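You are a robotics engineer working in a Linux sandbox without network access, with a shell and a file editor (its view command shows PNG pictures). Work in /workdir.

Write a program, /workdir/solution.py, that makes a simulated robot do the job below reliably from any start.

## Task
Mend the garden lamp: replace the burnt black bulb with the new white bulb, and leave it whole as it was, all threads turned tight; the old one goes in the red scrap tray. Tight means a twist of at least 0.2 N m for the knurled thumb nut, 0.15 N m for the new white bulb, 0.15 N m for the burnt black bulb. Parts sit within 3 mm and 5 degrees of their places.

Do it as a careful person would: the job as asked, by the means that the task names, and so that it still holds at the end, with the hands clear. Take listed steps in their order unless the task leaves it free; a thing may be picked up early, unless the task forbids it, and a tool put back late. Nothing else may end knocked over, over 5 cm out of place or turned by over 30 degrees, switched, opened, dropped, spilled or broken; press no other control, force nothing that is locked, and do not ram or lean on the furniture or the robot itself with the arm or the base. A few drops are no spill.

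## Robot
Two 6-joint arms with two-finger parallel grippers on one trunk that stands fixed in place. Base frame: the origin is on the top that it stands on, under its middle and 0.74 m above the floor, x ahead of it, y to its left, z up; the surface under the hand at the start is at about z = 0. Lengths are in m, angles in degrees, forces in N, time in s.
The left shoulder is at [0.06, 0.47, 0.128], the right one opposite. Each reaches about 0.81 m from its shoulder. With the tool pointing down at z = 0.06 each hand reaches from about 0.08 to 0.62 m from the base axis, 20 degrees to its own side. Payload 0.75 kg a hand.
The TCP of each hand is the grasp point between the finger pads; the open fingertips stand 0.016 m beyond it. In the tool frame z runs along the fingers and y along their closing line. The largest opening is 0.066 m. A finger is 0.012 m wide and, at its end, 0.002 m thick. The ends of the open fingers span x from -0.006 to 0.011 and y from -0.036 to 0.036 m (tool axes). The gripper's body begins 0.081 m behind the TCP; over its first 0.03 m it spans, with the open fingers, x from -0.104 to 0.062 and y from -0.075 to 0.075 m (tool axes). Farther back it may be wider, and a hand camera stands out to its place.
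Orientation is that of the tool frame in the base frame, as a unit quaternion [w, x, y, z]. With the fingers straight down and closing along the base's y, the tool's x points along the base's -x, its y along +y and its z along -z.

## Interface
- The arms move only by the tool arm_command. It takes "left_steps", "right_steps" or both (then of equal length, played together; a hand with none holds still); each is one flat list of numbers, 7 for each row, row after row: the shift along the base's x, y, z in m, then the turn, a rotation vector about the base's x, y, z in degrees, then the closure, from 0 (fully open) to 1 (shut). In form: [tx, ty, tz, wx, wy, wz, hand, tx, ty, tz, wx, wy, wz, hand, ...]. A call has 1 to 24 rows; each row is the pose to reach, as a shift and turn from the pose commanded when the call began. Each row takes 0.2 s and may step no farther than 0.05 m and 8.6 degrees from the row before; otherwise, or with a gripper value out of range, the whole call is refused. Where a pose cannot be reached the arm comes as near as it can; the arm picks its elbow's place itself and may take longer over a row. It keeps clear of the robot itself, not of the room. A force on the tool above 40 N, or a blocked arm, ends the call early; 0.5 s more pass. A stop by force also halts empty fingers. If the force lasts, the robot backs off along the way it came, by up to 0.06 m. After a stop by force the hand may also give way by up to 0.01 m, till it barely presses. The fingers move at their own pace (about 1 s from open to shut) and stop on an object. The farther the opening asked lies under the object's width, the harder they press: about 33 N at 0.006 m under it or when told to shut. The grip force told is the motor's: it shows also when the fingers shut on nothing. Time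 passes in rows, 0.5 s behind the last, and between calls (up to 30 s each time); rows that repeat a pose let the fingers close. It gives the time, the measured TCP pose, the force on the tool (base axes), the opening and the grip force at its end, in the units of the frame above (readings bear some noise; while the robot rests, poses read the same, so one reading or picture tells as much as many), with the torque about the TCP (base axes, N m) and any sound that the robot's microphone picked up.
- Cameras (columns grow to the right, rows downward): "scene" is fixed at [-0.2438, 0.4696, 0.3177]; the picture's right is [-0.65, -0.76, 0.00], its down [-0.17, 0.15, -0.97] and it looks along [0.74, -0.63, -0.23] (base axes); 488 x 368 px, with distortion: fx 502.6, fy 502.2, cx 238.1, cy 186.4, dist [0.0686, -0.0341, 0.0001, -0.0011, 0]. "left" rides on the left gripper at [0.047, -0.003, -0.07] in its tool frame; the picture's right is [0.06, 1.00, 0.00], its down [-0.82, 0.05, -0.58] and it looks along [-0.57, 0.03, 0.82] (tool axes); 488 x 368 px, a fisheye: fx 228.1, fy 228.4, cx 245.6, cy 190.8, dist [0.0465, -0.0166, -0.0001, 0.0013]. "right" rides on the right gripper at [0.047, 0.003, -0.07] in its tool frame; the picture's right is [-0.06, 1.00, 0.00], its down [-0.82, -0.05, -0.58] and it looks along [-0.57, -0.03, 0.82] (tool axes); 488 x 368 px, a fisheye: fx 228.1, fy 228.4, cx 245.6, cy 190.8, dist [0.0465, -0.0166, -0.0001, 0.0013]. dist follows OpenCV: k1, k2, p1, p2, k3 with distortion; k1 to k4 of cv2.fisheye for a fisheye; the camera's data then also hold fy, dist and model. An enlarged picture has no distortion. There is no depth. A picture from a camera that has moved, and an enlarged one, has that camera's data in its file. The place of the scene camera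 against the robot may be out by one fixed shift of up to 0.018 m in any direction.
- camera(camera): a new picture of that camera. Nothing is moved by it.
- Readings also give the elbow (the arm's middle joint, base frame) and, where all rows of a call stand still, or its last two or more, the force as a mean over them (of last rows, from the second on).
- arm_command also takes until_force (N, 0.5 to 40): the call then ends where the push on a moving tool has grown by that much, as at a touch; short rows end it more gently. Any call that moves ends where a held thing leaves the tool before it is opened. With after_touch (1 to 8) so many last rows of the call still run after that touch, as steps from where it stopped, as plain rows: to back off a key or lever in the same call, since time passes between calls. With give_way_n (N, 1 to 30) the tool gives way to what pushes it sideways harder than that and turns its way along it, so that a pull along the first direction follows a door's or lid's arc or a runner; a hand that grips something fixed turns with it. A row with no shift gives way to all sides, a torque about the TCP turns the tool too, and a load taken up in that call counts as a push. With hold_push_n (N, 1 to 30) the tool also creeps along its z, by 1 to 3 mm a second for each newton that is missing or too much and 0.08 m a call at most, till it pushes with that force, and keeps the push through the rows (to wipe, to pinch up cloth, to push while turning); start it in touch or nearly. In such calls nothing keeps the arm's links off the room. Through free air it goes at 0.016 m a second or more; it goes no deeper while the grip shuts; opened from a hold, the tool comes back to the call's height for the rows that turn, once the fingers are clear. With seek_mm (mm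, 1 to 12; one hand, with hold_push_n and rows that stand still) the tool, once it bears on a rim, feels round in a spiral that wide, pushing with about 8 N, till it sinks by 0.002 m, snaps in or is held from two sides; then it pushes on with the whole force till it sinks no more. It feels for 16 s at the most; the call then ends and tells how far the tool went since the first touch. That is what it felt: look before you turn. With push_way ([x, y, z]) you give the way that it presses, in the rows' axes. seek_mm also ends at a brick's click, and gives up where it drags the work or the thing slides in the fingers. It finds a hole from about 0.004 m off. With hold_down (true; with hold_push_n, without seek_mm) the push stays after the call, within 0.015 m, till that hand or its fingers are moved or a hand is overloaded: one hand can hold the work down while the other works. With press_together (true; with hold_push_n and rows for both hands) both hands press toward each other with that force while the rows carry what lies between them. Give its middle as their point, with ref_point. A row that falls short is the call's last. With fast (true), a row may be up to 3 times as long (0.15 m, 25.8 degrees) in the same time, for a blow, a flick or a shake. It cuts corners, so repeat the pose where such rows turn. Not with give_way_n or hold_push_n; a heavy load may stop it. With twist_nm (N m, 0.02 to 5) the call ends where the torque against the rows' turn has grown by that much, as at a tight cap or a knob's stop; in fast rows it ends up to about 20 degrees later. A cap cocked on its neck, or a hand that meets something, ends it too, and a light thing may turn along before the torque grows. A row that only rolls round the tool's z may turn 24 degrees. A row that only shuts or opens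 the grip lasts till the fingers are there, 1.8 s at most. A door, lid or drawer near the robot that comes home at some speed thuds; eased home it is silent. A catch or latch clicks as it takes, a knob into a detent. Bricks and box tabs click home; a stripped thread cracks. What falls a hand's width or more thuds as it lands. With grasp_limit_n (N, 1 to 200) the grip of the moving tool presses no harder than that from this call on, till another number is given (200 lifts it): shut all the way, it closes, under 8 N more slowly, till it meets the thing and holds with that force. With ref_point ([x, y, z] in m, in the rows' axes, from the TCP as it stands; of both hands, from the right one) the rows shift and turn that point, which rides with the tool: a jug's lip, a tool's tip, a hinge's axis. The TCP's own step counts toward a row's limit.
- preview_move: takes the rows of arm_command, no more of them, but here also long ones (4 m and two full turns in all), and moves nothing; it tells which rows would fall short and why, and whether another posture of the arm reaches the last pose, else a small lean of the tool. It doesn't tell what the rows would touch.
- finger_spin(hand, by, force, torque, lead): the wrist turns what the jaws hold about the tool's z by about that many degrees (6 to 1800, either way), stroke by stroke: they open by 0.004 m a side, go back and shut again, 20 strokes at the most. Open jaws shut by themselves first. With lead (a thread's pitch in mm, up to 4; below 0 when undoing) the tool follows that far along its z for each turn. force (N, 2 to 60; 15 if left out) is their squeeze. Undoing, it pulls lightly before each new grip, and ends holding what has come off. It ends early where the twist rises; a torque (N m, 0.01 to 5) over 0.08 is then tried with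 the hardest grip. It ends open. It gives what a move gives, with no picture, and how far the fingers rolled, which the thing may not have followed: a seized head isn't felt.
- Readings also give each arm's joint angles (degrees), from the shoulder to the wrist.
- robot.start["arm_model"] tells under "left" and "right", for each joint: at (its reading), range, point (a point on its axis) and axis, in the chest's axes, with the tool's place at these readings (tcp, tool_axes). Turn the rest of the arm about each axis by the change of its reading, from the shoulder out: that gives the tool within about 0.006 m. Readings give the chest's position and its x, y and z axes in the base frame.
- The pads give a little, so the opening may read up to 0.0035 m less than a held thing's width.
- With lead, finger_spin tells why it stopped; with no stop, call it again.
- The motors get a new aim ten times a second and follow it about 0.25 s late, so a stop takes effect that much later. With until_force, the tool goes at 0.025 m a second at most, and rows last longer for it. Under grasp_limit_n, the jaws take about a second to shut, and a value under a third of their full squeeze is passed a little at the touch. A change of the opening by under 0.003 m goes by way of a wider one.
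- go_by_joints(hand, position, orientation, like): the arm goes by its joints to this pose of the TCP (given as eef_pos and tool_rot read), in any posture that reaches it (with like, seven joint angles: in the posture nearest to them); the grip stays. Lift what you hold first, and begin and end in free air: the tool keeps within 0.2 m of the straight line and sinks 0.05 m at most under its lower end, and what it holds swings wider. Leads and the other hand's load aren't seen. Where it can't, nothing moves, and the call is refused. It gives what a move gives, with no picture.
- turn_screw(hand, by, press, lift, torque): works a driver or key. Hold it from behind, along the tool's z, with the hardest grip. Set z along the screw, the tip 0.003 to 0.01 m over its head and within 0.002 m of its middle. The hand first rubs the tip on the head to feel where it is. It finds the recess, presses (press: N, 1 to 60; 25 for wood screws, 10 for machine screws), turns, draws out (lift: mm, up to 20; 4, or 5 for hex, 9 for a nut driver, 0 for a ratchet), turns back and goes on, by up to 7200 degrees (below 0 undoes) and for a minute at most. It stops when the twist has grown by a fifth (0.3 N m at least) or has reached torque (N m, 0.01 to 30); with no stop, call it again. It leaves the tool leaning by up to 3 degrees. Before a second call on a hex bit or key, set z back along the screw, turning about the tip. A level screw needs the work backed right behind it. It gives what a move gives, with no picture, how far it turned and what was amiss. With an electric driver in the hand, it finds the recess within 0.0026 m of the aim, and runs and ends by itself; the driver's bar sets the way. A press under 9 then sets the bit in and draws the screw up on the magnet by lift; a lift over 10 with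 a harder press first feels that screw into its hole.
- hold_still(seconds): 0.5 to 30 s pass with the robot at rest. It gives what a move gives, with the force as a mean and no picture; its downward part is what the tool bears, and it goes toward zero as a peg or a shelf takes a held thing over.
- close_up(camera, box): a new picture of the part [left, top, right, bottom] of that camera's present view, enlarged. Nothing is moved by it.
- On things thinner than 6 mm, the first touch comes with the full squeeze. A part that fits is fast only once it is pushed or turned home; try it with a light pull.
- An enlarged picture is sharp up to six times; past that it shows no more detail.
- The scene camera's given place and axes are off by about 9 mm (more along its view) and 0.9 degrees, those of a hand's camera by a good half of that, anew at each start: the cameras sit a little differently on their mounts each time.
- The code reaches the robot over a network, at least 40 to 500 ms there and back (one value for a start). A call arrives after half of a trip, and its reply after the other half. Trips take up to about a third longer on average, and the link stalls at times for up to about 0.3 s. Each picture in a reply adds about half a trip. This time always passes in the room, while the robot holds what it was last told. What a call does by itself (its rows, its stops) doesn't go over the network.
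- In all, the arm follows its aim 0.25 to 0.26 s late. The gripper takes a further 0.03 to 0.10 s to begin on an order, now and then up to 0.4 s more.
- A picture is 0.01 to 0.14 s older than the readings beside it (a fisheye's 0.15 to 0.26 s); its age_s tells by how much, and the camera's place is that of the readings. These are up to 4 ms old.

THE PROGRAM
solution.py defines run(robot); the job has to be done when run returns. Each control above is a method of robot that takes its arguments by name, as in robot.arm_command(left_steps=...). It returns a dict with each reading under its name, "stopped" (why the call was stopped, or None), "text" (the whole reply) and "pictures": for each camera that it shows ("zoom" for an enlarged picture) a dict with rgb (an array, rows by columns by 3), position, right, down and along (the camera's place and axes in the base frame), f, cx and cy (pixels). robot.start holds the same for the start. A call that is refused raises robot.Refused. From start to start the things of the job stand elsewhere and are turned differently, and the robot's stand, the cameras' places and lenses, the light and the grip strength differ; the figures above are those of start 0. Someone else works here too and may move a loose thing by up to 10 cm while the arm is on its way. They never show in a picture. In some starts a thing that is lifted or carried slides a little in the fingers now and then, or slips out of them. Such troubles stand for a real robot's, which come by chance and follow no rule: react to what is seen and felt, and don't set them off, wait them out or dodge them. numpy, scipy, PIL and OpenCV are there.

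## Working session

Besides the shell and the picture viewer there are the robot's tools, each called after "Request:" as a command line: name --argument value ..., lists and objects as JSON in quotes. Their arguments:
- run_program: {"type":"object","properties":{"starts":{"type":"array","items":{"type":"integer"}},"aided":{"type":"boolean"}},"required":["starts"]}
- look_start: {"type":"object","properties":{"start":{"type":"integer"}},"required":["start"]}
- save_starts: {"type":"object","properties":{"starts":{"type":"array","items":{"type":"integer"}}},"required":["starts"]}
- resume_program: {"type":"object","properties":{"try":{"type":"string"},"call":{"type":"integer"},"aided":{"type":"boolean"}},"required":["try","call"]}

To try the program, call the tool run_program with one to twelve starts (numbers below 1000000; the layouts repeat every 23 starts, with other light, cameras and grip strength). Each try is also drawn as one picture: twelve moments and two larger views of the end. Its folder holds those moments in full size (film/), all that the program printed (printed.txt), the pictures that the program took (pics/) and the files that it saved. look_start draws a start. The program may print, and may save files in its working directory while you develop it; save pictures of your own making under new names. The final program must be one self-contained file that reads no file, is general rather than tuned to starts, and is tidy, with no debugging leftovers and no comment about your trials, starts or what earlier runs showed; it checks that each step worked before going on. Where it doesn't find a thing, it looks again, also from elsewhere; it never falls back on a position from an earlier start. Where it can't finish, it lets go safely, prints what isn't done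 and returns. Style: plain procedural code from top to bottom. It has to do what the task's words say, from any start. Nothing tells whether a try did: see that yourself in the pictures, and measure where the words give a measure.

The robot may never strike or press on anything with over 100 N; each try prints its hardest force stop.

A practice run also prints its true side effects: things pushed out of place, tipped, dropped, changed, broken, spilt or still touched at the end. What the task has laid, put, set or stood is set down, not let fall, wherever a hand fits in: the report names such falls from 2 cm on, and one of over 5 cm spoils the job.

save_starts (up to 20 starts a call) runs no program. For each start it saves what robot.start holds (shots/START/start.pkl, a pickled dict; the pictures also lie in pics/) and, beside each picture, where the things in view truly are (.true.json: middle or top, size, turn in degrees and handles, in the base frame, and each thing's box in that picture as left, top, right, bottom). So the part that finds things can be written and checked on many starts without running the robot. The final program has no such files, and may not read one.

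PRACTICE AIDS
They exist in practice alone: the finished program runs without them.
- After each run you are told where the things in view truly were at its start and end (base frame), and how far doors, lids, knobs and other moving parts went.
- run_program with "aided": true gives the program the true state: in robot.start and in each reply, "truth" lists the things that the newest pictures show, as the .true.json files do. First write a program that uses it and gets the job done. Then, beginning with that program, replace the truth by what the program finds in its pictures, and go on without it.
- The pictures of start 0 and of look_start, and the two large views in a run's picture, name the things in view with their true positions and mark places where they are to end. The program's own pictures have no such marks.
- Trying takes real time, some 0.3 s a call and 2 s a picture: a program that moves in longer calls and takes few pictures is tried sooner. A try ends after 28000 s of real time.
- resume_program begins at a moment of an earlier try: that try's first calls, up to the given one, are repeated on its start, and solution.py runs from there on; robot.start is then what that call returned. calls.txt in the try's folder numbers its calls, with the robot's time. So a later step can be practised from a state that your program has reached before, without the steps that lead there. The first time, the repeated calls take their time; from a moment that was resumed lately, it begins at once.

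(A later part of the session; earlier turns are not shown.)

Request:
run_program --starts '[312,313,314,315,316,317,318,319,320,321,322,323]' --aided false

```text
start 312: the program ran to its end; ended at 1235 s after 732 calls; force stops 0; side effects: none; picture: runs/044_start312/film.png
truly, at the start (base frame, m): cast lamp body middle [0.355, -0.116, 0.024], turned -71.0 degrees; lamp glass middle [0.349, -0.119, 0.064], turned -71.0 degrees; wire lamp guard middle [0.349, -0.119, 0.078], turned -71.0 degrees; new white bulb middle [0.202, -0.046, 0.038], turned 9.0 degrees; knurled thumb nut middle [0.327, -0.057, 0.04], turned -71.0 degrees; knurled thumb nut middle [0.371, -0.182, 0.04], turned -71.0 degrees; burnt black bulb middle [0.349, -0.119, 0.059], turned -71.0 degrees; red scrap tray top [0.32, -0.32, 0.004], turned -90.0 degrees; red scrap tray middle [0.32, -0.32, 0.015], turned -90.0 degrees; bulb block middle [0.33, 0.195, 0.014], turned -90.0 degrees; leaflet middle [0.576, -0.182, 0.133], turned -96.0 degrees; blue cartridge fuse middle [0.38, 0.372, 0.03], turned -90.0 degrees
truly, at the end (base frame, m): cast lamp body middle [0.344, -0.125, 0.024], turned -74.0 degrees; lamp glass middle [0.338, -0.128, 0.064], turned -74.0 degrees; wire lamp guard middle [0.338, -0.127, 0.078], turned -74.0 degrees; new white bulb middle [0.338, -0.127, 0.059], turned 109.0 degrees; knurled thumb nut middle [0.32, -0.064, 0.04], turned 165.0 degrees; knurled thumb nut middle [0.357, -0.191, 0.041], turned 143.0 degrees; burnt black bulb middle [0.318, -0.348, 0.023], turned 79.0 degrees; red scrap tray top [0.32, -0.32, 0.004], turned -90.0 degrees; porcelain screw cap middle [0.293, 0.443, 0.019], turned -90.0 degrees; porcelain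 screw cap middle [0.225, 0.477, 0.019], turned -90.0 degrees; porcelain screw cap middle [0.293, 0.511, 0.019], turned -90.0 degrees; grey cartridge fuse middle [0.38, 0.454, 0.03], turned -90.0 degrees; green cartridge fuse middle [0.38, 0.413, 0.03], turned -90.0 degrees; yellow cartridge fuse middle [0.38, 0.495, 0.03], turned -90.0 degrees; blue cartridge fuse middle [0.38, 0.372, 0.03], turned -90.0 degrees; porcelain screw cap middle [0.225, 0.545, 0.019], turned -90.0 degrees
The lamp is mended.

start 313: the program ran to its end; ended at 1473 s after 781 calls; force stops 1, the hardest at 40 N; side effects: none; picture: runs/044_start313/film.png
truly, at the start (base frame, m): cast lamp body middle [0.277, -0.077, 0.024], turned -63.0 degrees; lamp glass middle [0.271, -0.081, 0.064], turned -63.0 degrees; wire lamp guard middle [0.271, -0.081, 0.078], turned -63.0 degrees; new white bulb middle [0.41, -0.027, 0.038], turned -105.0 degrees; knurled thumb nut middle [0.241, -0.022, 0.04], turned -63.0 degrees; knurled thumb nut middle [0.302, -0.14, 0.04], turned -63.0 degrees; burnt black bulb middle [0.271, -0.081, 0.059], turned -63.0 degrees; red scrap tray top [0.32, -0.32, 0.004], turned -90.0 degrees; leaflet middle [0.592, 0.002, 0.133], turned -96.0 degrees; bulb block middle [0.33, 0.195, 0.014], turned -90.0 degrees; red scrap tray middle [0.32, -0.32, 0.015], turned -90.0 degrees; blue cartridge fuse middle [0.38, 0.372, 0.03], turned -90.0 degrees; green cartridge fuse middle [0.38, 0.413, 0.03], turned -90.0 degrees
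truly, at the end (base frame, m): cast lamp body middle [0.275, -0.082, 0.024], turned -68.0 degrees; lamp glass middle [0.269, -0.085, 0.064], turned -69.0 degrees; wire lamp guard middle [0.268, -0.084, 0.078], turned -69.0 degrees; new white bulb middle [0.269, -0.085, 0.059], turned 67.0 degrees; knurled thumb nut middle [0.245, -0.023, 0.04], turned 115.0 degrees; knurled thumb nut middle [0.294, -0.146, 0.041], turned 89.0 degrees; burnt black bulb middle [0.314, -0.317, 0.023], turned -114.0 degrees; red scrap tray top [0.32, -0.32, 0.004], turned -90.0 degrees; porcelain screw cap middle [0.293, 0.443, 0.019], turned -90.0 degrees; porcelain screw cap middle [0.225, 0.477, 0.019], turned -90.0 degrees; porcelain screw cap middle [0.293, 0.511, 0.019], turned -90.0 degrees; grey cartridge fuse middle [0.38, 0.454, 0.03], turned -90.0 degrees; green cartridge fuse middle [0.38, 0.413, 0.03], turned -90.0 degrees; porcelain screw cap middle [0.225, 0.545, 0.019], turned -90.0 degrees; yellow cartridge fuse middle [0.38, 0.495, 0.03], turned -90.0 degrees; blue cartridge fuse middle [0.38, 0.372, 0.03], turned -90.0 degrees
Trouble while trying to find the lamp, the new bulb and the tray: the left arm was stopped on its way
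The lamp is mended.

start 314: the program ran to its end; ended at 1236 s after 779 calls; force stops 0; side effects: none; picture: runs/044_start314/film.png
truly, at the start (base frame, m): cast lamp body middle [0.222, -0.085, 0.024], turned -70.0 degrees; lamp glass middle [0.216, -0.088, 0.064], turned -70.0 degrees; wire lamp guard middle [0.216, -0.088, 0.078], turned -70.0 degrees; new white bulb middle [0.344, 0.1, 0.038], turned 24.0 degrees; knurled thumb nut middle [0.193, -0.026, 0.04], turned -70.0 degrees; knurled thumb nut middle [0.238, -0.15, 0.04], turned -70.0 degrees; burnt black bulb middle [0.216, -0.088, 0.059], turned -70.0 degrees; red scrap tray top [0.32, -0.27, 0.004], turned -90.0 degrees; green cartridge fuse middle [0.38, 0.463, 0.03], turned -90.0 degrees; grey cartridge fuse middle [0.38, 0.504, 0.03], turned -90.0 degrees; blue cartridge fuse middle [0.38, 0.422, 0.03], turned -90.0 degrees; yellow cartridge fuse middle [0.38, 0.545, 0.03], turned -90.0 degrees; fuse rack middle [0.38, 0.504, 0.015], turned -90.0 degrees; porcelain screw cap middle [0.293, 0.493, 0.019], turned -90.0 degrees; red cartridge fuse middle [0.38, 0.586, 0.03], turned -90.0 degrees; porcelain screw cap middle [0.293, 0.561, 0.019], turned -90.0 degrees
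truly, at the end (base frame, m): cast lamp body middle [0.218, -0.088, 0.024], turned -73.0 degrees; lamp glass middle [0.212, -0.09, 0.064], turned -73.0 degrees; wire lamp guard middle [0.212, -0.09, 0.078], turned -73.0 degrees; new white bulb middle [0.212, -0.09, 0.059], turned 180.0 degrees; knurled thumb nut middle [0.193, -0.027, 0.04], turned -123.0 degrees; knurled thumb nut middle [0.232, -0.153, 0.041], turned -45.0 degrees; burnt black bulb middle [0.313, -0.284, 0.023], turned 29.0 degrees; red scrap tray top [0.32, -0.27, 0.004], turned -90.0 degrees; porcelain screw cap middle [0.293, 0.493, 0.019], turned -90.0 degrees; blue cartridge fuse middle [0.38, 0.422, 0.03], turned -90.0 degrees; green cartridge fuse middle [0.38, 0.463, 0.03], turned -90.0 degrees; porcelain screw cap middle [0.225, 0.527, 0.019], turned -90.0 degrees; grey cartridge fuse middle [0.38, 0.504, 0.03], turned -90.0 degrees; porcelain screw cap middle [0.293, 0.561, 0.019], turned -90.0 degrees; yellow cartridge fuse middle [0.38, 0.545, 0.03], turned -90.0 degrees; fuse rack middle [0.38, 0.504, 0.015], turned -90.0 degrees
The lamp is mended.

start 315: the program ran to its end; ended at 1361 s after 754 calls; force stops 0; side effects: none; picture: runs/044_start315/film.png
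truly, at the start (base frame, m): cast lamp body middle [0.363, -0.094, 0.024], turned -163.0 degrees; lamp glass middle [0.36, -0.088, 0.064], turned -163.0 degrees; wire lamp guard middle [0.36, -0.088, 0.078], turned -163.0 degrees; new white bulb middle [0.175, 0.069, 0.038], turned 19.0 degrees; knurled thumb nut middle [0.423, -0.069, 0.04], turned -163.0 degrees; knurled thumb nut middle [0.297, -0.107, 0.04], turned -163.0 degrees; burnt black bulb middle [0.36, -0.088, 0.059], turned -163.0 degrees; red scrap tray top [0.32, -0.32, 0.004], turned -90.0 degrees; bulb block middle [0.33, 0.195, 0.014], turned -90.0 degrees; leaflet middle [0.583, 0.054, 0.133], turned -88.0 degrees; red scrap tray middle [0.32, -0.32, 0.015], turned -90.0 degrees; blue cartridge fuse middle [0.38, 0.372, 0.03], turned -90.0 degrees; green cartridge fuse middle [0.38, 0.413, 0.03], turned -90.0 degrees
truly, at the end (base frame, m): cast lamp body middle [0.363, -0.103, 0.024], turned -170.0 degrees; lamp glass middle [0.361, -0.098, 0.064], turned -170.0 degrees; wire lamp guard middle [0.36, -0.098, 0.078], turned -170.0 degrees; new white bulb middle [0.361, -0.097, 0.059], turned 171.0 degrees; knurled thumb nut middle [0.426, -0.086, 0.041], turned 75.0 degrees; knurled thumb nut middle [0.296, -0.108, 0.04], turned 21.0 degrees; burnt black bulb middle [0.324, -0.322, 0.023], turned -129.0 degrees; red scrap tray top [0.32, -0.32, 0.004], turned -90.0 degrees; porcelain screw cap middle [0.293, 0.443, 0.019], turned -90.0 degrees; porcelain screw cap middle [0.225, 0.477, 0.019], turned -90.0 degrees; porcelain screw cap middle [0.293, 0.511, 0.019], turned -90.0 degrees; grey cartridge fuse middle [0.38, 0.454, 0.03], turned -90.0 degrees; green cartridge fuse middle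 [0.38, 0.413, 0.03], turned -90.0 degrees; yellow cartridge fuse middle [0.38, 0.495, 0.03], turned -90.0 degrees; blue cartridge fuse middle [0.38, 0.372, 0.03], turned -90.0 degrees; porcelain screw cap middle [0.225, 0.545, 0.019], turned -90.0 degrees
The lamp is mended.

start 316: the program ran to its end; ended at 1669 s after 896 calls; force stops 0; side effects: none; picture: runs/044_start316/film.png
truly, at the start (base frame, m): cast lamp body middle [0.162, -0.06, 0.024], turned -86.0 degrees; lamp glass middle [0.155, -0.061, 0.064], turned -86.0 degrees; wire lamp guard middle [0.155, -0.061, 0.078], turned -86.0 degrees; new white bulb middle [0.402, 0.091, 0.038], turned 101.0 degrees; knurled thumb nut middle [0.151, 0.005, 0.04], turned -86.0 degrees; knurled thumb nut middle [0.16, -0.127, 0.04], turned -86.0 degrees; burnt black bulb middle [0.155, -0.061, 0.059], turned -86.0 degrees; red scrap tray top [0.414, -0.081, 0.004], turned 0.0 degrees; bulb block middle [0.33, 0.195, 0.014], turned -90.0 degrees; red scrap tray middle [0.414, -0.081, 0.015], turned 0.0 degrees; leaflet middle [0.606, -0.094, 0.133], turned -88.0 degrees; blue cartridge fuse middle [0.38, 0.372, 0.03], turned -90.0 degrees; green cartridge fuse middle [0.38, 0.413, 0.03], turned -90.0 degrees; porcelain screw cap middle [0.293, 0.443, 0.019], turned -90.0 degrees; grey cartridge fuse middle [0.38, 0.454, 0.03], turned -90.0 degrees; fuse rack middle [0.38, 0.454, 0.015], turned -90.0 degrees
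truly, at the end (base frame, m): cast lamp body middle [0.16, -0.058, 0.024], turned -87.0 degrees; lamp glass middle [0.023, -0.178, 0.043], turned -83.0 degrees; wire lamp guard middle [0.318, -0.291, 0.049], turned -86.0 degrees; new white bulb middle [0.154, -0.059, 0.059], turned -124.0 degrees; knurled thumb nut middle [0.241, 0.047, 0.008], turned -4.0 degrees; knurled thumb nut middle [0.198, -0.204, 0.008], turned -176.0 degrees; burnt black bulb middle [0.4, -0.061, 0.023], turned -105.0 degrees; red scrap tray top [0.414, -0.081, 0.004], turned 0.0 degrees; porcelain screw cap middle [0.293, 0.443, 0.019], turned -90.0 degrees; porcelain screw cap middle [0.225, 0.477, 0.019], turned -90.0 degrees; porcelain screw cap middle [0.293, 0.511, 0.019], turned -90.0 degrees; grey cartridge fuse middle [0.38, 0.454, 0.03], turned -90.0 degrees; green cartridge fuse middle [0.38, 0.413, 0.03], turned -90.0 degrees; yellow cartridge fuse middle [0.38, 0.495, 0.03], turned -90.0 degrees; blue cartridge fuse middle [0.38, 0.372, 0.03], turned -90.0 degrees; porcelain screw cap middle [0.225, 0.545, 0.019], turned -90.0 degrees
Trouble while trying to put the glass on: the glass is not to be found
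Trouble while trying to put the glass on: the glass is not to be found
Trouble while trying to put the glass on: the glass is not to be found
Trouble while trying to put the glass on: the glass is not to be found
Trouble while trying to put the glass on: the glass is not to be found
Trouble while trying to put the glass on: the glass is not to be found
Not done: put the glass on; put the guard on; put the nut a on; put the nut b on; tighten the nut b; tighten the nut a; take the hands away

start 317: the program ran to its end; ended at 1443 s after 789 calls; force stops 0; side effects: none; picture: runs/044_start317/film.png
truly, at the start (base frame, m): cast lamp body middle [0.193, 0.066, 0.024], turned -110.0 degrees; lamp glass middle [0.186, 0.067, 0.064], turned -110.0 degrees; wire lamp guard middle [0.186, 0.067, 0.078], turned -110.0 degrees; new white bulb middle [0.329, -0.082, 0.038], turned -63.0 degrees; knurled thumb nut middle [0.209, 0.129, 0.04], turned -110.0 degrees; knurled thumb nut middle [0.163, 0.005, 0.04], turned -110.0 degrees; burnt black bulb middle [0.186, 0.067, 0.059], turned -110.0 degrees; red scrap tray top [0.32, -0.32, 0.004], turned -90.0 degrees; bulb block middle [0.33, 0.195, 0.014], turned -90.0 degrees; leaflet middle [0.528, -0.033, 0.133], turned -95.0 degrees; blue cartridge fuse middle [0.38, 0.372, 0.03], turned -90.0 degrees; green cartridge fuse middle [0.38, 0.413, 0.03], turned -90.0 degrees; red scrap tray middle [0.32, -0.32, 0.015], turned -90.0 degrees; porcelain screw cap middle [0.293, 0.443, 0.019], turned -90.0 degrees; grey cartridge fuse middle [0.38, 0.454, 0.03], turned -90.0 degrees; fuse rack middle [0.38, 0.454, 0.015], turned -90.0 degrees
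truly, at the end (base frame, m): cast lamp body middle [0.192, 0.066, 0.024], turned -110.0 degrees; lamp glass middle [0.186, 0.068, 0.064], turned -108.0 degrees; wire lamp guard middle [0.186, 0.067, 0.078], turned -110.0 degrees; new white bulb middle [0.185, 0.068, 0.059], turned -153.0 degrees; knurled thumb nut middle [0.207, 0.13, 0.041], turned -70.0 degrees; knurled thumb nut middle [0.163, 0.005, 0.04], turned -159.0 degrees; burnt black bulb middle [0.315, -0.344, 0.023], turned 103.0 degrees; red scrap tray top [0.32, -0.32, 0.004], turned -90.0 degrees; red scrap tray middle [0.32, -0.32, 0.015], turned -90.0 degrees; bulb block middle [0.33, 0.195, 0.014], turned -90.0 degrees; grey wash tub middle [0.195, -0.805, 0.023], turned -90.0 degrees
The lamp is mended.

start 318: the program ran to its end; ended at 1539 s after 845 calls; force stops 0; side effects: none; picture: runs/044_start318/film.png
truly, at the start (base frame, m): cast lamp body middle [0.376, 0.0, 0.024], turned -154.0 degrees; lamp glass middle [0.372, 0.005, 0.064], turned -154.0 degrees; wire lamp guard middle [0.372, 0.005, 0.078], turned -154.0 degrees; new white bulb middle [0.409, 0.209, 0.038], turned 33.0 degrees; knurled thumb nut middle [0.431, 0.034, 0.04], turned -154.0 degrees; knurled thumb nut middle [0.313, -0.024, 0.04], turned -154.0 degrees; burnt black bulb middle [0.372, 0.005, 0.059], turned -154.0 degrees; red scrap tray top [0.32, -0.32, 0.004], turned -90.0 degrees; bulb block middle [0.33, 0.195, 0.014], turned -90.0 degrees; red scrap tray middle [0.32, -0.32, 0.015], turned -90.0 degrees; blue cartridge fuse middle [0.38, 0.372, 0.03], turned -90.0 degrees; green cartridge fuse middle [0.38, 0.413, 0.03], turned -90.0 degrees; leaflet middle [0.617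, -0.159, 0.133], turned -93.0 degrees; porcelain screw cap middle [0.293, 0.443, 0.019], turned -90.0 degrees; grey cartridge fuse middle [0.38, 0.454, 0.03], turned -90.0 degrees; fuse rack middle [0.38, 0.454, 0.015], turned -90.0 degrees
truly, at the end (base frame, m): cast lamp body middle [0.37, 0.009, 0.024], turned -156.0 degrees; lamp glass middle [0.367, 0.014, 0.064], turned -157.0 degrees; wire lamp guard middle [0.366, 0.014, 0.078], turned -157.0 degrees; new white bulb middle [0.367, 0.014, 0.059], turned 175.0 degrees; knurled thumb nut middle [0.427, 0.041, 0.041], turned -55.0 degrees; knurled thumb nut middle [0.306, -0.012, 0.04], turned 39.0 degrees; burnt black bulb middle [0.326, -0.328, 0.023], turned -171.0 degrees; red scrap tray top [0.32, -0.32, 0.004], turned -90.0 degrees; porcelain screw cap middle [0.293, 0.443, 0.019], turned -90.0 degrees; porcelain screw cap middle [0.225, 0.477, 0.019], turned -90.0 degrees; porcelain screw cap middle [0.293, 0.511, 0.019], turned -90.0 degrees; grey cartridge fuse middle [0.38, 0.454, 0.03], turned -90.0 degrees; green cartridge fuse middle [0.38, 0.413, 0.03], turned -90.0 degrees; yellow cartridge fuse middle [0.38, 0.495, 0.03], turned -90.0 degrees; porcelain screw cap middle [0.225, 0.545, 0.019], turned -90.0 degrees; blue cartridge fuse middle [0.38, 0.372, 0.03], turned -90.0 degrees
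The lamp is mended.

start 319: the program ran to its end; ended at 1508 s after 952 calls; force stops 0; side effects: none; picture: runs/044_start319/film.png
truly, at the start (base frame, m): cast lamp body middle [0.235, -0.036, 0.024], turned -61.0 degrees; lamp glass middle [0.23, -0.04, 0.064], turned -61.0 degrees; wire lamp guard middle [0.23, -0.04, 0.078], turned -61.0 degrees; new white bulb middle [0.432, 0.029, 0.038], turned 111.0 degrees; knurled thumb nut middle [0.198, 0.018, 0.04], turned -61.0 degrees; knurled thumb nut middle [0.263, -0.097, 0.04], turned -61.0 degrees; burnt black bulb middle [0.23, -0.04, 0.059], turned -61.0 degrees; red scrap tray top [0.32, -0.32, 0.004], turned -90.0 degrees; bulb block middle [0.33, 0.195, 0.014], turned -90.0 degrees; red scrap tray middle [0.32, -0.32, 0.015], turned -90.0 degrees; leaflet middle [0.602, -0.191, 0.133], turned -90.0 degrees; blue cartridge fuse middle [0.38, 0.372, 0.03], turned -90.0 degrees; green cartridge fuse middle [0.38, 0.413, 0.03], turned -90.0 degrees; porcelain screw cap middle [0.293, 0.443, 0.019], turned -90.0 degrees
truly, at the end (base frame, m): cast lamp body middle [0.236, -0.035, 0.024], turned -58.0 degrees; lamp glass middle [0.23, -0.04, 0.064], turned -57.0 degrees; wire lamp guard middle [0.229, -0.039, 0.078], turned -58.0 degrees; new white bulb middle [0.231, -0.039, 0.059], turned -9.0 degrees; knurled thumb nut middle [0.195, 0.017, 0.04], turned -16.0 degrees; knurled thumb nut middle [0.266, -0.095, 0.041], turned 117.0 degrees; burnt black bulb middle [0.332, -0.336, 0.023], turned 12.0 degrees; red scrap tray top [0.32, -0.32, 0.004], turned -90.0 degrees; porcelain screw cap middle [0.293, 0.443, 0.019], turned -90.0 degrees; porcelain screw cap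 middle [0.225, 0.477, 0.019], turned -90.0 degrees; porcelain screw cap middle [0.293, 0.511, 0.019], turned -90.0 degrees; grey cartridge fuse middle [0.38, 0.454, 0.03], turned -90.0 degrees; green cartridge fuse middle [0.38, 0.413, 0.03], turned -90.0 degrees; porcelain screw cap middle [0.225, 0.545, 0.019], turned -90.0 degrees; yellow cartridge fuse middle [0.38, 0.495, 0.03], turned -90.0 degrees; blue cartridge fuse middle [0.38, 0.372, 0.03], turned -90.0 degrees
Trouble while trying to put the new bulb in: the new bulb has fallen
Trouble while trying to put the new bulb in: the fallen new bulb has left the hand
Trouble while trying to put the nut a on: the right arm was stopped on its way
The lamp is mended.

start 320: the program ran to its end; ended at 1549 s after 852 calls; force stops 0; side effects: none; picture: runs/044_start320/film.png
truly, at the start (base frame, m): cast lamp body middle [0.315, -0.073, 0.024], turned -108.0 degrees; lamp glass middle [0.309, -0.072, 0.064], turned -108.0 degrees; wire lamp guard middle [0.309, -0.072, 0.078], turned -108.0 degrees; new white bulb middle [0.451, 0.082, 0.038], turned 12.0 degrees; knurled thumb nut middle [0.33, -0.01, 0.04], turned -108.0 degrees; knurled thumb nut middle [0.288, -0.135, 0.04], turned -108.0 degrees; burnt black bulb middle [0.309, -0.072, 0.059], turned -108.0 degrees; red scrap tray top [0.32, -0.32, 0.004], turned -90.0 degrees; red scrap tray middle [0.32, -0.32, 0.015], turned -90.0 degrees; bulb block middle [0.33, 0.195, 0.014], turned -90.0 degrees; leaflet middle [0.616, -0.177, 0.133], turned -89.0 degrees; blue cartridge fuse middle [0.38, 0.372, 0.03], turned -90.0 degrees; green cartridge fuse middle [0.38, 0.413, 0.03], turned -90.0 degrees
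truly, at the end (base frame, m): cast lamp body middle [0.316, -0.074, 0.024], turned -109.0 degrees; lamp glass middle [0.31, -0.073, 0.064], turned -110.0 degrees; wire lamp guard middle [0.31, -0.073, 0.078], turned -109.0 degrees; new white bulb middle [0.31, -0.072, 0.059], turned 176.0 degrees; knurled thumb nut middle [0.331, -0.01, 0.041], turned 44.0 degrees; knurled thumb nut middle [0.288, -0.134, 0.04], turned 167.0 degrees; burnt black bulb middle [0.322, -0.323, 0.023], turned -118.0 degrees; red scrap tray top [0.32, -0.32, 0.004], turned -90.0 degrees; red scrap tray middle [0.32, -0.32, 0.015], turned -90.0 degrees; bulb block middle [0.33, 0.195, 0.014], turned -90.0 degrees; grey wash tub middle [0.195, -0.805, 0.023], turned -90.0 degrees; leaflet middle [0.616, -0.177, 0.133], turned -89.0 degrees; blue hand towel middle [0.47, -0.804, 0.027], its own corners [[0.575, -0.748, 0.007], [0.522, -0.835, 0.007], [0.548, -0.909, 0.022], [0.404, -0.717, 0.029]], 24% lying open
Trouble while trying to tighten the nut a: the nut a does not get tight
The lamp is mended.

start 321: the program ran to its end; ended at 1382 s after 794 calls; force stops 0; side effects: none; picture: runs/044_start321/film.png
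truly, at the start (base frame, m): cast lamp body middle [0.314, -0.02, 0.024], turned -3.0 degrees; lamp glass middle [0.314, -0.027, 0.064], turned -3.0 degrees; wire lamp guard middle [0.314, -0.027, 0.078], turned -3.0 degrees; new white bulb middle [0.496, 0.167, 0.038], turned -54.0 degrees; knurled thumb nut middle [0.248, -0.023, 0.04], turned -3.0 degrees; knurled thumb nut middle [0.38, -0.03, 0.04], turned -3.0 degrees; burnt black bulb middle [0.314, -0.027, 0.059], turned -3.0 degrees; red scrap tray top [0.32, -0.32, 0.004], turned -90.0 degrees; bulb block middle [0.33, 0.195, 0.014], turned -90.0 degrees; red scrap tray middle [0.32, -0.32, 0.015], turned -90.0 degrees; leaflet middle [0.599, -0.103, 0.133], turned -92.0 degrees; blue cartridge fuse middle [0.38, 0.372, 0.03], turned -90.0 degrees; green cartridge fuse middle [0.38, 0.413, 0.03], turned -90.0 degrees; porcelain screw cap middle [0.293, 0.443, 0.019], turned -90.0 degrees; grey cartridge fuse middle [0.38, 0.454, 0.03], turned -90.0 degrees; fuse rack middle [0.38, 0.454, 0.015], turned -90.0 degrees
truly, at the end (base frame, m): cast lamp body middle [0.313, -0.016, 0.024], turned -13.0 degrees; lamp glass middle [0.312, -0.023, 0.064], turned -13.0 degrees; wire lamp guard middle [0.312, -0.023, 0.078], turned -13.0 degrees; new white bulb middle [0.313, -0.023, 0.059], turned 77.0 degrees; knurled thumb nut middle [0.248, -0.008, 0.04], turned -74.0 degrees; knurled thumb nut middle [0.377, -0.037, 0.041], turned 81.0 degrees; burnt black bulb middle [0.318, -0.336, 0.023], turned 156.0 degrees; red scrap tray top [0.32, -0.32, 0.004], turned -90.0 degrees; fuse rack middle [0.38, 0.454, 0.015], turned -90.0 degrees; red scrap tray middle [0.32, -0.32, 0.015], turned -90.0 degrees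; bulb block middle [0.33, 0.195, 0.014], turned -90.0 degrees; grey wash tub middle [0.195, -0.805, 0.023], turned -90.0 degrees
The lamp is mended.

start 322: the program ran to its end; ended at 1563 s after 868 calls; force stops 0; side effects: none; picture: runs/044_start322/film.png
truly, at the start (base frame, m): cast lamp body middle [0.371, -0.11, 0.024], turned -123.0 degrees; lamp glass middle [0.365, -0.108, 0.064], turned -123.0 degrees; wire lamp guard middle [0.365, -0.108, 0.078], turned -123.0 degrees; new white bulb middle [0.157, 0.06, 0.038], turned -25.0 degrees; knurled thumb nut middle [0.401, -0.052, 0.04], turned -123.0 degrees; knurled thumb nut middle [0.329, -0.163, 0.04], turned -123.0 degrees; burnt black bulb middle [0.365, -0.108, 0.059], turned -123.0 degrees; red scrap tray top [0.32, -0.32, 0.004], turned -90.0 degrees; bulb block middle [0.33, 0.195, 0.014], turned -90.0 degrees; red scrap tray middle [0.32, -0.32, 0.015], turned -90.0 degrees; leaflet middle [0.583, 0.012, 0.133], turned -92.0 degrees; blue cartridge fuse middle [0.38, 0.372, 0.03], turned -90.0 degrees; green cartridge fuse middle [0.38, 0.413, 0.03], turned -90.0 degrees; porcelain screw cap middle [0.293, 0.443, 0.019], turned -90.0 degrees; grey cartridge fuse middle [0.38, 0.454, 0.03], turned -90.0 degrees
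truly, at the end (base frame, m): cast lamp body middle [0.369, -0.112, 0.024], turned -120.0 degrees; lamp glass middle [0.362, -0.109, 0.064], turned -120.0 degrees; wire lamp guard middle [0.363, -0.11, 0.078], turned -120.0 degrees; new white bulb middle [0.362, -0.109, 0.059], turned 74.0 degrees; knurled thumb nut middle [0.396, -0.052, 0.041], turned -157.0 degrees; knurled thumb nut middle [0.329, -0.166, 0.04], turned 78.0 degrees; burnt black bulb middle [0.326, -0.337, 0.023], turned 24.0 degrees; red scrap tray top [0.32, -0.32, 0.004], turned -90.0 degrees; porcelain screw cap middle [0.293, 0.443, 0.019], turned -90.0 degrees; porcelain screw cap middle [0.225, 0.477, 0.019], turned -90.0 degrees; porcelain screw cap middle [0.293, 0.511, 0.019], turned -90.0 degrees; grey cartridge fuse middle [0.38, 0.454, 0.03], turned -90.0 degrees; green cartridge fuse middle [0.38, 0.413, 0.03], turned -90.0 degrees; yellow cartridge fuse middle [0.38, 0.495, 0.03], turned -90.0 degrees; blue cartridge fuse middle [0.38, 0.372, 0.03], turned -90.0 degrees; fuse rack middle [0.38, 0.454, 0.015], turned -90.0 degrees
Trouble while trying to put the nut b on: the nut b does not go on to its seat
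The lamp is mended.

start 323: the program ran to its end; ended at 1387 s after 831 calls; force stops 0; side effects: none; picture: runs/044_start323/film.png
truly, at the start (base frame, m): cast lamp body middle [0.238, -0.014, 0.024], turned -114.0 degrees; lamp glass middle [0.232, -0.012, 0.064], turned -114.0 degrees; wire lamp guard middle [0.232, -0.012, 0.078], turned -114.0 degrees; new white bulb middle [0.405, -0.007, 0.038], turned -73.0 degrees; knurled thumb nut middle [0.259, 0.048, 0.04], turned -114.0 degrees; knurled thumb nut middle [0.205, -0.072, 0.04], turned -114.0 degrees; burnt black bulb middle [0.232, -0.012, 0.059], turned -114.0 degrees; red scrap tray top [0.32, -0.32, 0.004], turned -90.0 degrees; bulb block middle [0.33, 0.195, 0.014], turned -90.0 degrees; leaflet middle [0.579, 0.054, 0.133], turned -83.0 degrees; red scrap tray middle [0.32, -0.32, 0.015], turned -90.0 degrees; blue cartridge fuse middle [0.38, 0.372, 0.03], turned -90.0 degrees; green cartridge fuse middle [0.38, 0.413, 0.03], turned -90.0 degrees; porcelain screw cap middle [0.293, 0.443, 0.019], turned -90.0 degrees; grey cartridge fuse middle [0.38, 0.454, 0.03], turned -90.0 degrees; fuse rack middle [0.38, 0.454, 0.015], turned -90.0 degrees
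truly, at the end (base frame, m): cast lamp body middle [0.238, -0.018, 0.024], turned -118.0 degrees; lamp glass middle [0.232, -0.017, 0.064], turned -118.0 degrees; wire lamp guard middle [0.232, -0.017, 0.078], turned -118.0 degrees; new white bulb middle [0.232, -0.016, 0.059], turned 104.0 degrees; knurled thumb nut middle [0.263, 0.042, 0.041], turned 159.0 degrees; knurled thumb nut middle [0.201, -0.074, 0.04], turned -161.0 degrees; burnt black bulb middle [0.314, -0.314, 0.023], turned -124.0 degrees; red scrap tray top [0.32, -0.32, 0.004], turned -90.0 degrees; red scrap tray middle [0.32, -0.32, 0.015], turned -90.0 degrees; bulb block middle [0.33, 0.195, 0.014], turned -90.0 degrees; grey wash tub middle [0.195, -0.805, 0.023], turned -90.0 degrees
Trouble while trying to put the nut a on: the left arm was stopped on its way
The lamp is mended.
```

View /workdir/runs/044_start316/film.png

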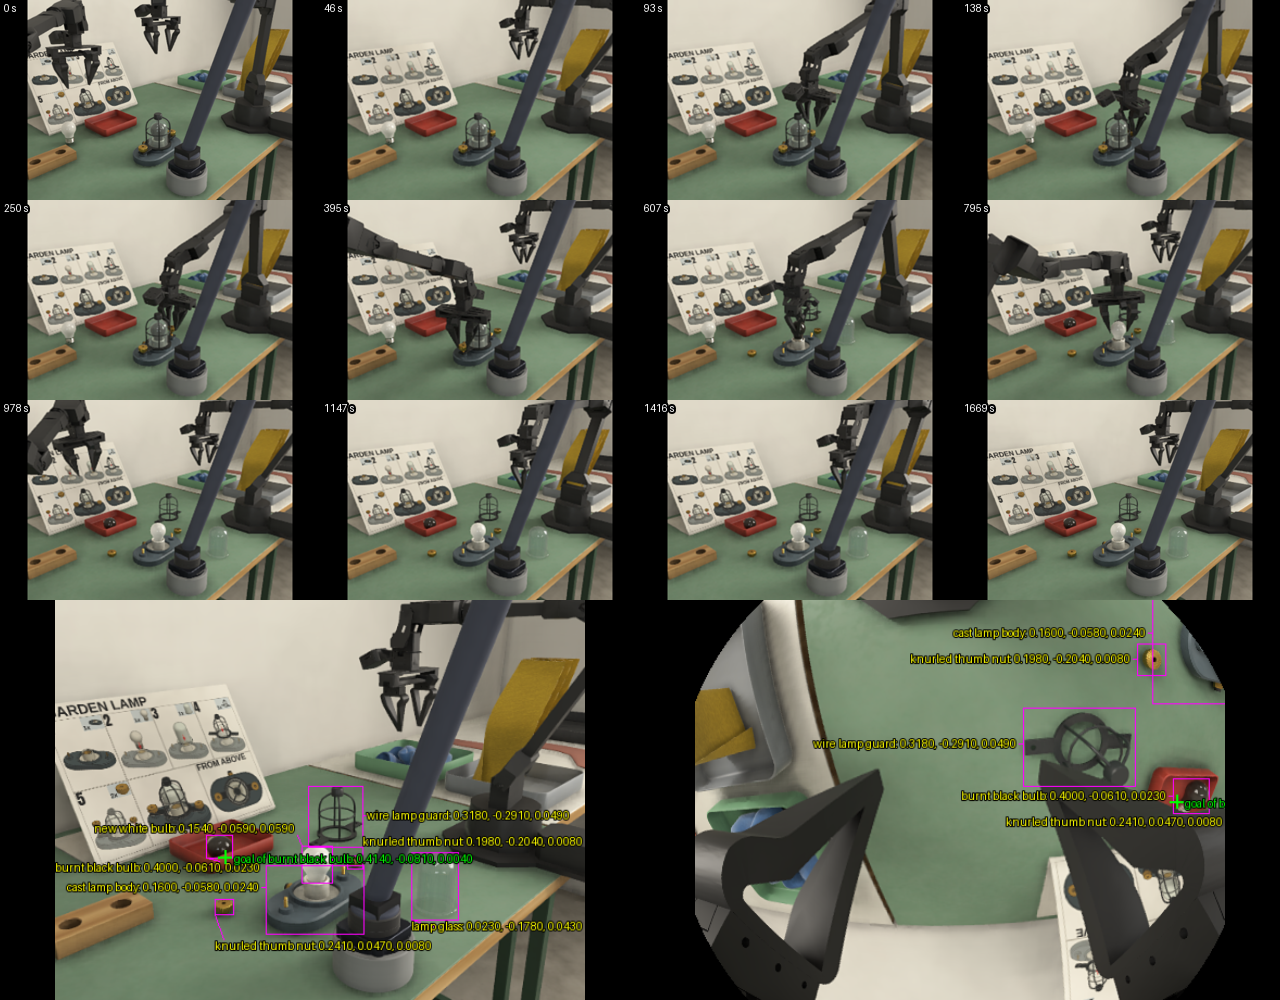

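```bash
cd /workdir; ls runs/044_start316 | head; ls runs/044_start316/pics | wc -l; ls runs/044_start316/pics | tail -4; tail -5 runs/044_start316/calls.txt | cut -c1-220; echo; grep -n -i -E "stop|force" runs/044_start313/calls.txt | head -5 | cut -c1-250; sed -n 1,12p runs/044_start313/calls.txt | cut -c1-200; grep -n "^CELL\|^HIGH\|^def cell_of" -A1 src/*.py; cat src/h_way.py
```

```text
calls.txt
film
film.png
pics
printed.txt
solution.py
402
957_left.json
957_left.png
959_left.json
959_left.png
892 1661.2 s camera
893 1663.9 s arm_command
894 1664.3 s camera
895 1667.6 s arm_command
896 1668.7 s arm_command

1 0.2 s camera
2 0.7 s camera
3 3.9 s go_by_joints
4 5.5 s go_by_joints
5 6.7 s arm_command
6 8.0 s go_by_joints
7 8.3 s camera
8 8.8 s camera
9 13.5 s go_by_joints
10 14.5 s go_by_joints
11 19.0 s arm_command
12 20.1 s arm_command
src/h_way.py:5:CELL = 0.01
src/h_way.py:6:CELLS = np.stack(np.meshgrid(np.arange(0, 0.7, CELL), np.arange(-0.6, 0.6, CELL), [0.0], indexing='ij'), -1)[:, :, 0]
src/h_way.py:7:HIGH = 0.16     # a height of the TCP at which the fingers pass over every part
src/h_way.py-8-
--
src/h_way.py:10:def cell_of(points):
src/h_way.py-11-    index = np.round((np.asarray(points)[..., :2] - CELLS[0, 0, :2]) / CELL).astype(int)


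# ---------------------------------------------------------------- free room and ways through it

CELL = 0.01
CELLS = np.stack(np.meshgrid(np.arange(0, 0.7, CELL), np.arange(-0.6, 0.6, CELL), [0.0], indexing='ij'), -1)[:, :, 0]
HIGH = 0.16     # a height of the TCP at which the fingers pass over every part


def cell_of(points):
    index = np.round((np.asarray(points)[..., :2] - CELLS[0, 0, :2]) / CELL).astype(int)
    return tuple(np.moveaxis(np.clip(index, 0, np.array(CELLS.shape[:2]) - 1), -1, 0))


def chart(job, arm, pic):
    """Notes where the picture shows bare mat, and where paper: a leaflet that leans back and, unlike glare, hides the mat behind it."""
    masks, P = colours(pic), apply(inv(eye(arm)), CELLS)
    uv, far = project(pic, P), np.linalg.norm(P, axis=-1)
    h, w = pic['rgb'].shape[:2]
    seen = (uv[..., 0] > 3) & (uv[..., 0] < w - 4) & (uv[..., 1] > 3) & (uv[..., 1] < h - 4) & (P[..., 2] > 0.5 * far) & (far < 0.5)
    mat, white = (sample(masks[m].astype(np.float32), uv) > 0.9 for m in (MAT, WHITE))
    dark = sample(ndimage.maximum_filter(masks[BLACK], 5).astype(np.float32), uv) > 0
    doubt = seen & ~mat & ~dark
    known = joined(*[recoloured(mesh, BLACK) for mesh in around(job, arm, [])])
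    doubt[doubt] = first_hit(known, unit(P[doubt]))[0] > 1
    job['free'] = job['free'] & ~doubt | seen & mat
    job['mat'] |= seen & mat
    job['paper'] |= doubt & white
    labels, count = ndimage.label(job['paper'] & ~job['mat'], np.ones((3, 3)))
    mat_behind = np.cumsum(job['mat'][::-1], axis=0)[::-1]
    sheets = np.isin(labels, [k for k in range(1, count + 1) if (labels == k).sum() > 45 and np.median(mat_behind[labels == k]) < 8])
    behind = np.cumsum(np.cumsum(sheets, axis=0) > 0, axis=0) * CELL
    job['hill'] = ndimage.maximum_filter(np.minimum(1.55 * behind, 0.27), 3)


def hand_points(gap):
    """Points on the outside of the hand, in the tool's frame."""
    g = 500 * gap
    fingers = [(x, side * (g + y), z) for side in (-1, 1) for x, y, z in
               [(3, 2, 16), (-11, 13, -10), (13, 13, -10), (-21, 23, -34), (18, 23, -34), (-22, 32, -58), (22, 32, -58)]]
    body = [(x, y, z) for x in (-104, -63, -21, 21, 62) for y in (-75, -37, 0, 37, 75) for z in (-81, -111) if x > -100 or abs(y) < 40]
    camera = [(x, y, -62) for x in (32, 62) for y in (-15, 15)]
    back = [(-125, -25, -120), (-125, 25, -120)] + [(x, y, -200) for x in (-45, 45) for y in (-45, 45)]
    return np.array(fingers + body + camera + back) / 1000


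def discs_of(job, leave_out):
    """Upright cylinders (x, y, radius, top) round the camera pole and the parts that stand on the table or the lamp."""
    discs = [(0.0, 0.0, 0.03, 2.0), (0.0, 0.0, 0.055, 0.12)]
    for name, (holder, _) in job['parts'].items():
        if holder in ('table', 'lamp') and name not in leave_out:
            T = place_of(job, name)
            discs += [(*apply(T, (x, 0, 0))[:2], radius, T[2, 3] + top) for x, radius, top in PARTS[name]['discs']]
    return np.array(discs)


def clearance(job, points, discs):
    """The least distance of these points from the cylinders and from the leaflet."""
    beside = np.linalg.norm(points[:, None, :2] - discs[:, :2], axis=-1) - discs[:, 2]
    hill = job['hill'][cell_of(points)]
    return min(np.maximum(beside, points[:, None, 2] - discs[:, 3]).min(), np.where(hill > 0, 0.6 * (points[:, 2] - hill), 1).min())


def at_height(T, z):
    return raised(T, z - T[2, 3])


def room_at(job, arm, T):
    """How far the hand would be from the nearest thing with the tool at T."""
    return clearance(job, apply(T, hand_points(arm['gap'])), discs_of(job, []))


def clear_way(job, arm, T):
    """Poses that lead up and across to over T: for an empty hand over everything, for a loaded one no higher than need be."""
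    here, name, points, discs = tool(arm), held_by(job, arm), hand_points(arm['gap']), discs_of(job, [])
    if name:
        points = np.vstack([points, apply(job['parts'][name][1], PARTS[name]['shape']['points'][::5])])
    near = norm(T[:2, 3] - here[:2, 3]) < 0.012 and norm(twist(here, T)[3:]) < 0.2
    lowest = max(here[2, 3], T[2, 3], 0 if name or near else HIGH)
    middle, narrow = pose((0.27, (here[1, 3] + T[1, 3]) / 2, 0)), []
    for height in np.arange(lowest, lowest + 0.16, 0.012):
        for turns in ([], [middle @ pose(R=here[:3, :3]), middle @ pose(R=T[:3, :3])]):
            way = [reachable(arm, at_height(P, height)) for P in [here, *turns, T]]
            if any(P is None for P in way):
                continue
            swept = np.vstack([apply(P, points) for A, B in zip(way, way[1:]) for P, _ in straight_way(arm, A, B, 0.025)])
            room = clearance(job, swept, discs) if swept[:, 2].min() > 0.038 else 0
            if near or room > (0.01 if height < HIGH else 0.004):
                return way
            narrow.append((height - 100 * room if room > 0 else np.inf, way))
    return cheapest(narrow, 'the %s arm finds no clear way' % arm['hand'])[1]


def travel(job, arm, T):
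    """Goes up, across and down to the pose T."""
    way = clear_way(job, arm, T)
    for P in way + [T]:
        if P is T and norm(twist(way[-1], T)) > 1e-4 or P is way[-1] or norm(twist(tool(arm), P)[:3]) > 0.006:
            move(job, arm, P, 0.022 if held_by(job, arm) else 0.035)


def standby(arm):
    return pose((0.27, 0.44 if arm['hand'] == 'left' else -0.44, 0.22), upright(0))


def park(job, arm):
    if norm(twist(tool(arm), standby(arm))[:3]) > 0.04:
        travel(job, arm, standby(arm))


def use(job, arm):
    """Makes room for this arm."""
    for other in job['arms'].values():
        if other is not arm:
            park(job, other)
```

```bash
cd /workdir; cat t42.py | head -50; cat dev.py | head -40; ls runs/044_start316/pics | grep png | awk -F_ '$1>560 && $1<680' | tr '\n' ' '; cat runs/044_start316/pics/957_left.json | head -c 700; grep -n "def balanced" -B1 -A8 src/d_fit.py; grep -n "def set_reading" -A8 src/*.py
```

```text
# offline dry run of the fallen-bulb plan
import os; os.environ['OMP_NUM_THREADS']='1'; os.environ['OPENBLAS_NUM_THREADS']='1'
import dev,sys,pickle,glob,copy,traceback,collections,numpy as np
from dev import *
G=dev.__dict__
def tele(job,arm,T,*a,**k):
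    q=joints_for(arm,T)
    if q is None: raise Trouble('a pose is out of reach (move)')
    arm['q']=q; arm['command']=q; return True
def sg(job,arm,gap): arm['gap']=gap
def gr(job,arm,name,f): arm['gap']=PARTS[name]['width']; arm['squeeze']=f
def rs(job,arm,h,*a):
    T=reachable(arm,raised(tool(arm),h))
    if T is not None: tele(job,arm,T)
no=lambda *a,**k:True
G.update(move=tele,lower=tele,set_gap=sg,grip=gr,snap=no,locate=no,see_lamp=no,holding=no,chart=no,play_rows=no,run_down=no,rise=rs,has_dropped=lambda *a:False,jump=no)
def one(a):
    f,seed=a; rng=np.random.default_rng(seed)
    n,job=pickle.load(open(f,'rb')); job['say']=job['trace']=job['note']=lambda *a:None
    p=place_of(job,'new bulb')[:3,3]; del job['parts']['new bulb']; discs=discs_of(job,[])
    for _ in range(200):
        T=pose(p*(1,1,0)+rot_z(rng.uniform(0,360))[:,0]*rng.uniform(0.04,0.11),rot_z(rng.uniform(-180,180)))
        pts=apply(T,np.array([[0,0,0.01],[0.038,0,0.01]]))
        if clearance(job,pts,discs)>0.035 and (job['hill'][cell_of(pts)]==0).all() and job['mat'][cell_of(pts)].all(): break
    job['parts']['fallen new bulb']='table',T
    out=[]
    for k in range(3):
        try:
            if k: G['back_off'](job)
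            G['put_back'](job,'new bulb'); out.append('ok'); break
        except Trouble as t:
            tb=[x.name for x in traceback.extract_tb(t.__traceback__)][2:]
            out.append(str(t)[-22:]+' '+'/'.join(tb))
    return f,seed,np.round(T[:2,3],3),round(heading(T[:3,0])),out
if __name__=='__main__':
    from multiprocessing import Pool
    files=sorted(glob.glob('runs/039_start1*/state_s06.pkl')+glob.glob('runs/041_start*/state_s06.pkl'))
    todo=[(f,100*i+s) for i,f in enumerate(files) for s in range(int(sys.argv[1]))]
    c=collections.Counter()
    for f,seed,p,y,out in Pool().imap(one,todo):
        c[out[-1]]+=1
        if out[-1]!='ok': print(f[5:17],seed,p,y,out[0],'|',out[-1] if out[-1]!=out[0] else '')
    print(c)
import glob,pickle,numpy as np,cv2
for f in sorted(glob.glob('/workdir/src/[a-y]_*.py')): exec(compile(open(f).read(),f,'exec'),globals())
from mont import mont
def draw(pic,items,scale=2,crop=None):
    im=cv2.resize(pic['rgb'][:,:,::-1],None,fx=scale,fy=scale,interpolation=cv2.INTER_CUBIC)
    cols=[(0,0,0),(255,255,0),(255,0,255),(0,255,255),(0,0,255),(255,128,0),(0,128,255),(0,255,0),(0,0,0)]
    allp=[]
    for mesh,T,others in items:
        L=outline(pic,mesh,T,others,2.0 if scale>1.5 else 3)
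        for p,m in zip(L['uv'],L['material']):
            q=np.round((p+0.5)*scale-0.5).astype(int); im[q[1],q[0]]=cols[m]; im[q[1],q[0]+1]=cols[m]; allp.append(q)
    if crop and allp:
        a=np.maximum(np.min(allp,0)-crop,0); b=np.max(allp,0)+crop
        im=im[a[1]:b[1],a[0]:b[0]]
    return im
def tool_of(r,h):
    q=r[h+'_tool_rot']; return pose(r[h+'_eef_pos'],Rotation.from_quat([q[1],q[2],q[3],q[0]]).as_matrix())
def recs(run):
    out=[]; f=open('/workdir/runs/%s/fits.pkl'%run,'rb')
    while 1:
        try: r=pickle.load(f)
        except EOFError: break
        r['pic']['rgb']=cv2.imdecode(r['png'],1); out.append(r)
    return out
563_right.png 568_left.png 572_left.png 575_left.png 578_left.png 583_right.png 586_right.png 588_right.png 592_right.png 595_right.png 597_right.png 599_right.png 602_right.png 608_left.png 613_right.png 616_right.png 622_left.png 625_left.png 630_right.png 636_left.png 641_right.png 646_left.png 649_left.png 652_left.png 654_left.png 659_right.png 662_right.png 664_right.png 669_right.png 672_right.png 675_right.png 678_right.png {"position": [0.1715, 0.2203, 0.3098], "right": [0.0808, 0.9961, -0.0358], "down": [0.8181, -0.0458, 0.5733], "along": [0.5694, -0.0756, -0.8186], "f": 228.1, "cx": 245.6, "cy": 190.8, "fy": 228.4, "dist": [0.0465, -0.0166, -0.0001, 0.0013], "model": "fisheye", "age_s": 0.189}142-
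143:def balanced(pic):
144-    """A copy of a picture without its camera's colour cast and exposure: the mat, the greenest wide patch, gets its usual colour."""
145-    soft = cv2.GaussianBlur(pic['rgb'].astype(np.float32), (0, 0), 1.0) + 1
146-    r, g, b = np.moveaxis(soft, -1, 0)
147-    greenness = g * g / (r * b) * ((g > 35) & (r < 1.2 * g) & (b < 1.1 * g))
148-    mat = greenness > max(1.1, 0.88 * np.percentile(greenness, 95))
149-    gain = MAT_COLOUR / np.median(soft[mat], axis=0) if mat.sum() > 500 else 1
150-    return dict(pic, rgb=(pic['rgb'] * gain).astype(np.float32))
151-
src/f_move.py:34:def set_reading(arm, T):
src/f_move.py-35-    q = solve(arm, T, arm['q'])
src/f_move.py-36-    if q is not None:
src/f_move.py-37-        arm['q'] = q
src/f_move.py-38-
src/f_move.py-39-
src/f_move.py-40-def set_aim(arm, T):
src/f_move.py-41-    """Notes the pose that the arm is commanded to, and the joint angles for it."""
src/f_move.py-42-    q = solve(arm, T, arm['q'])
```

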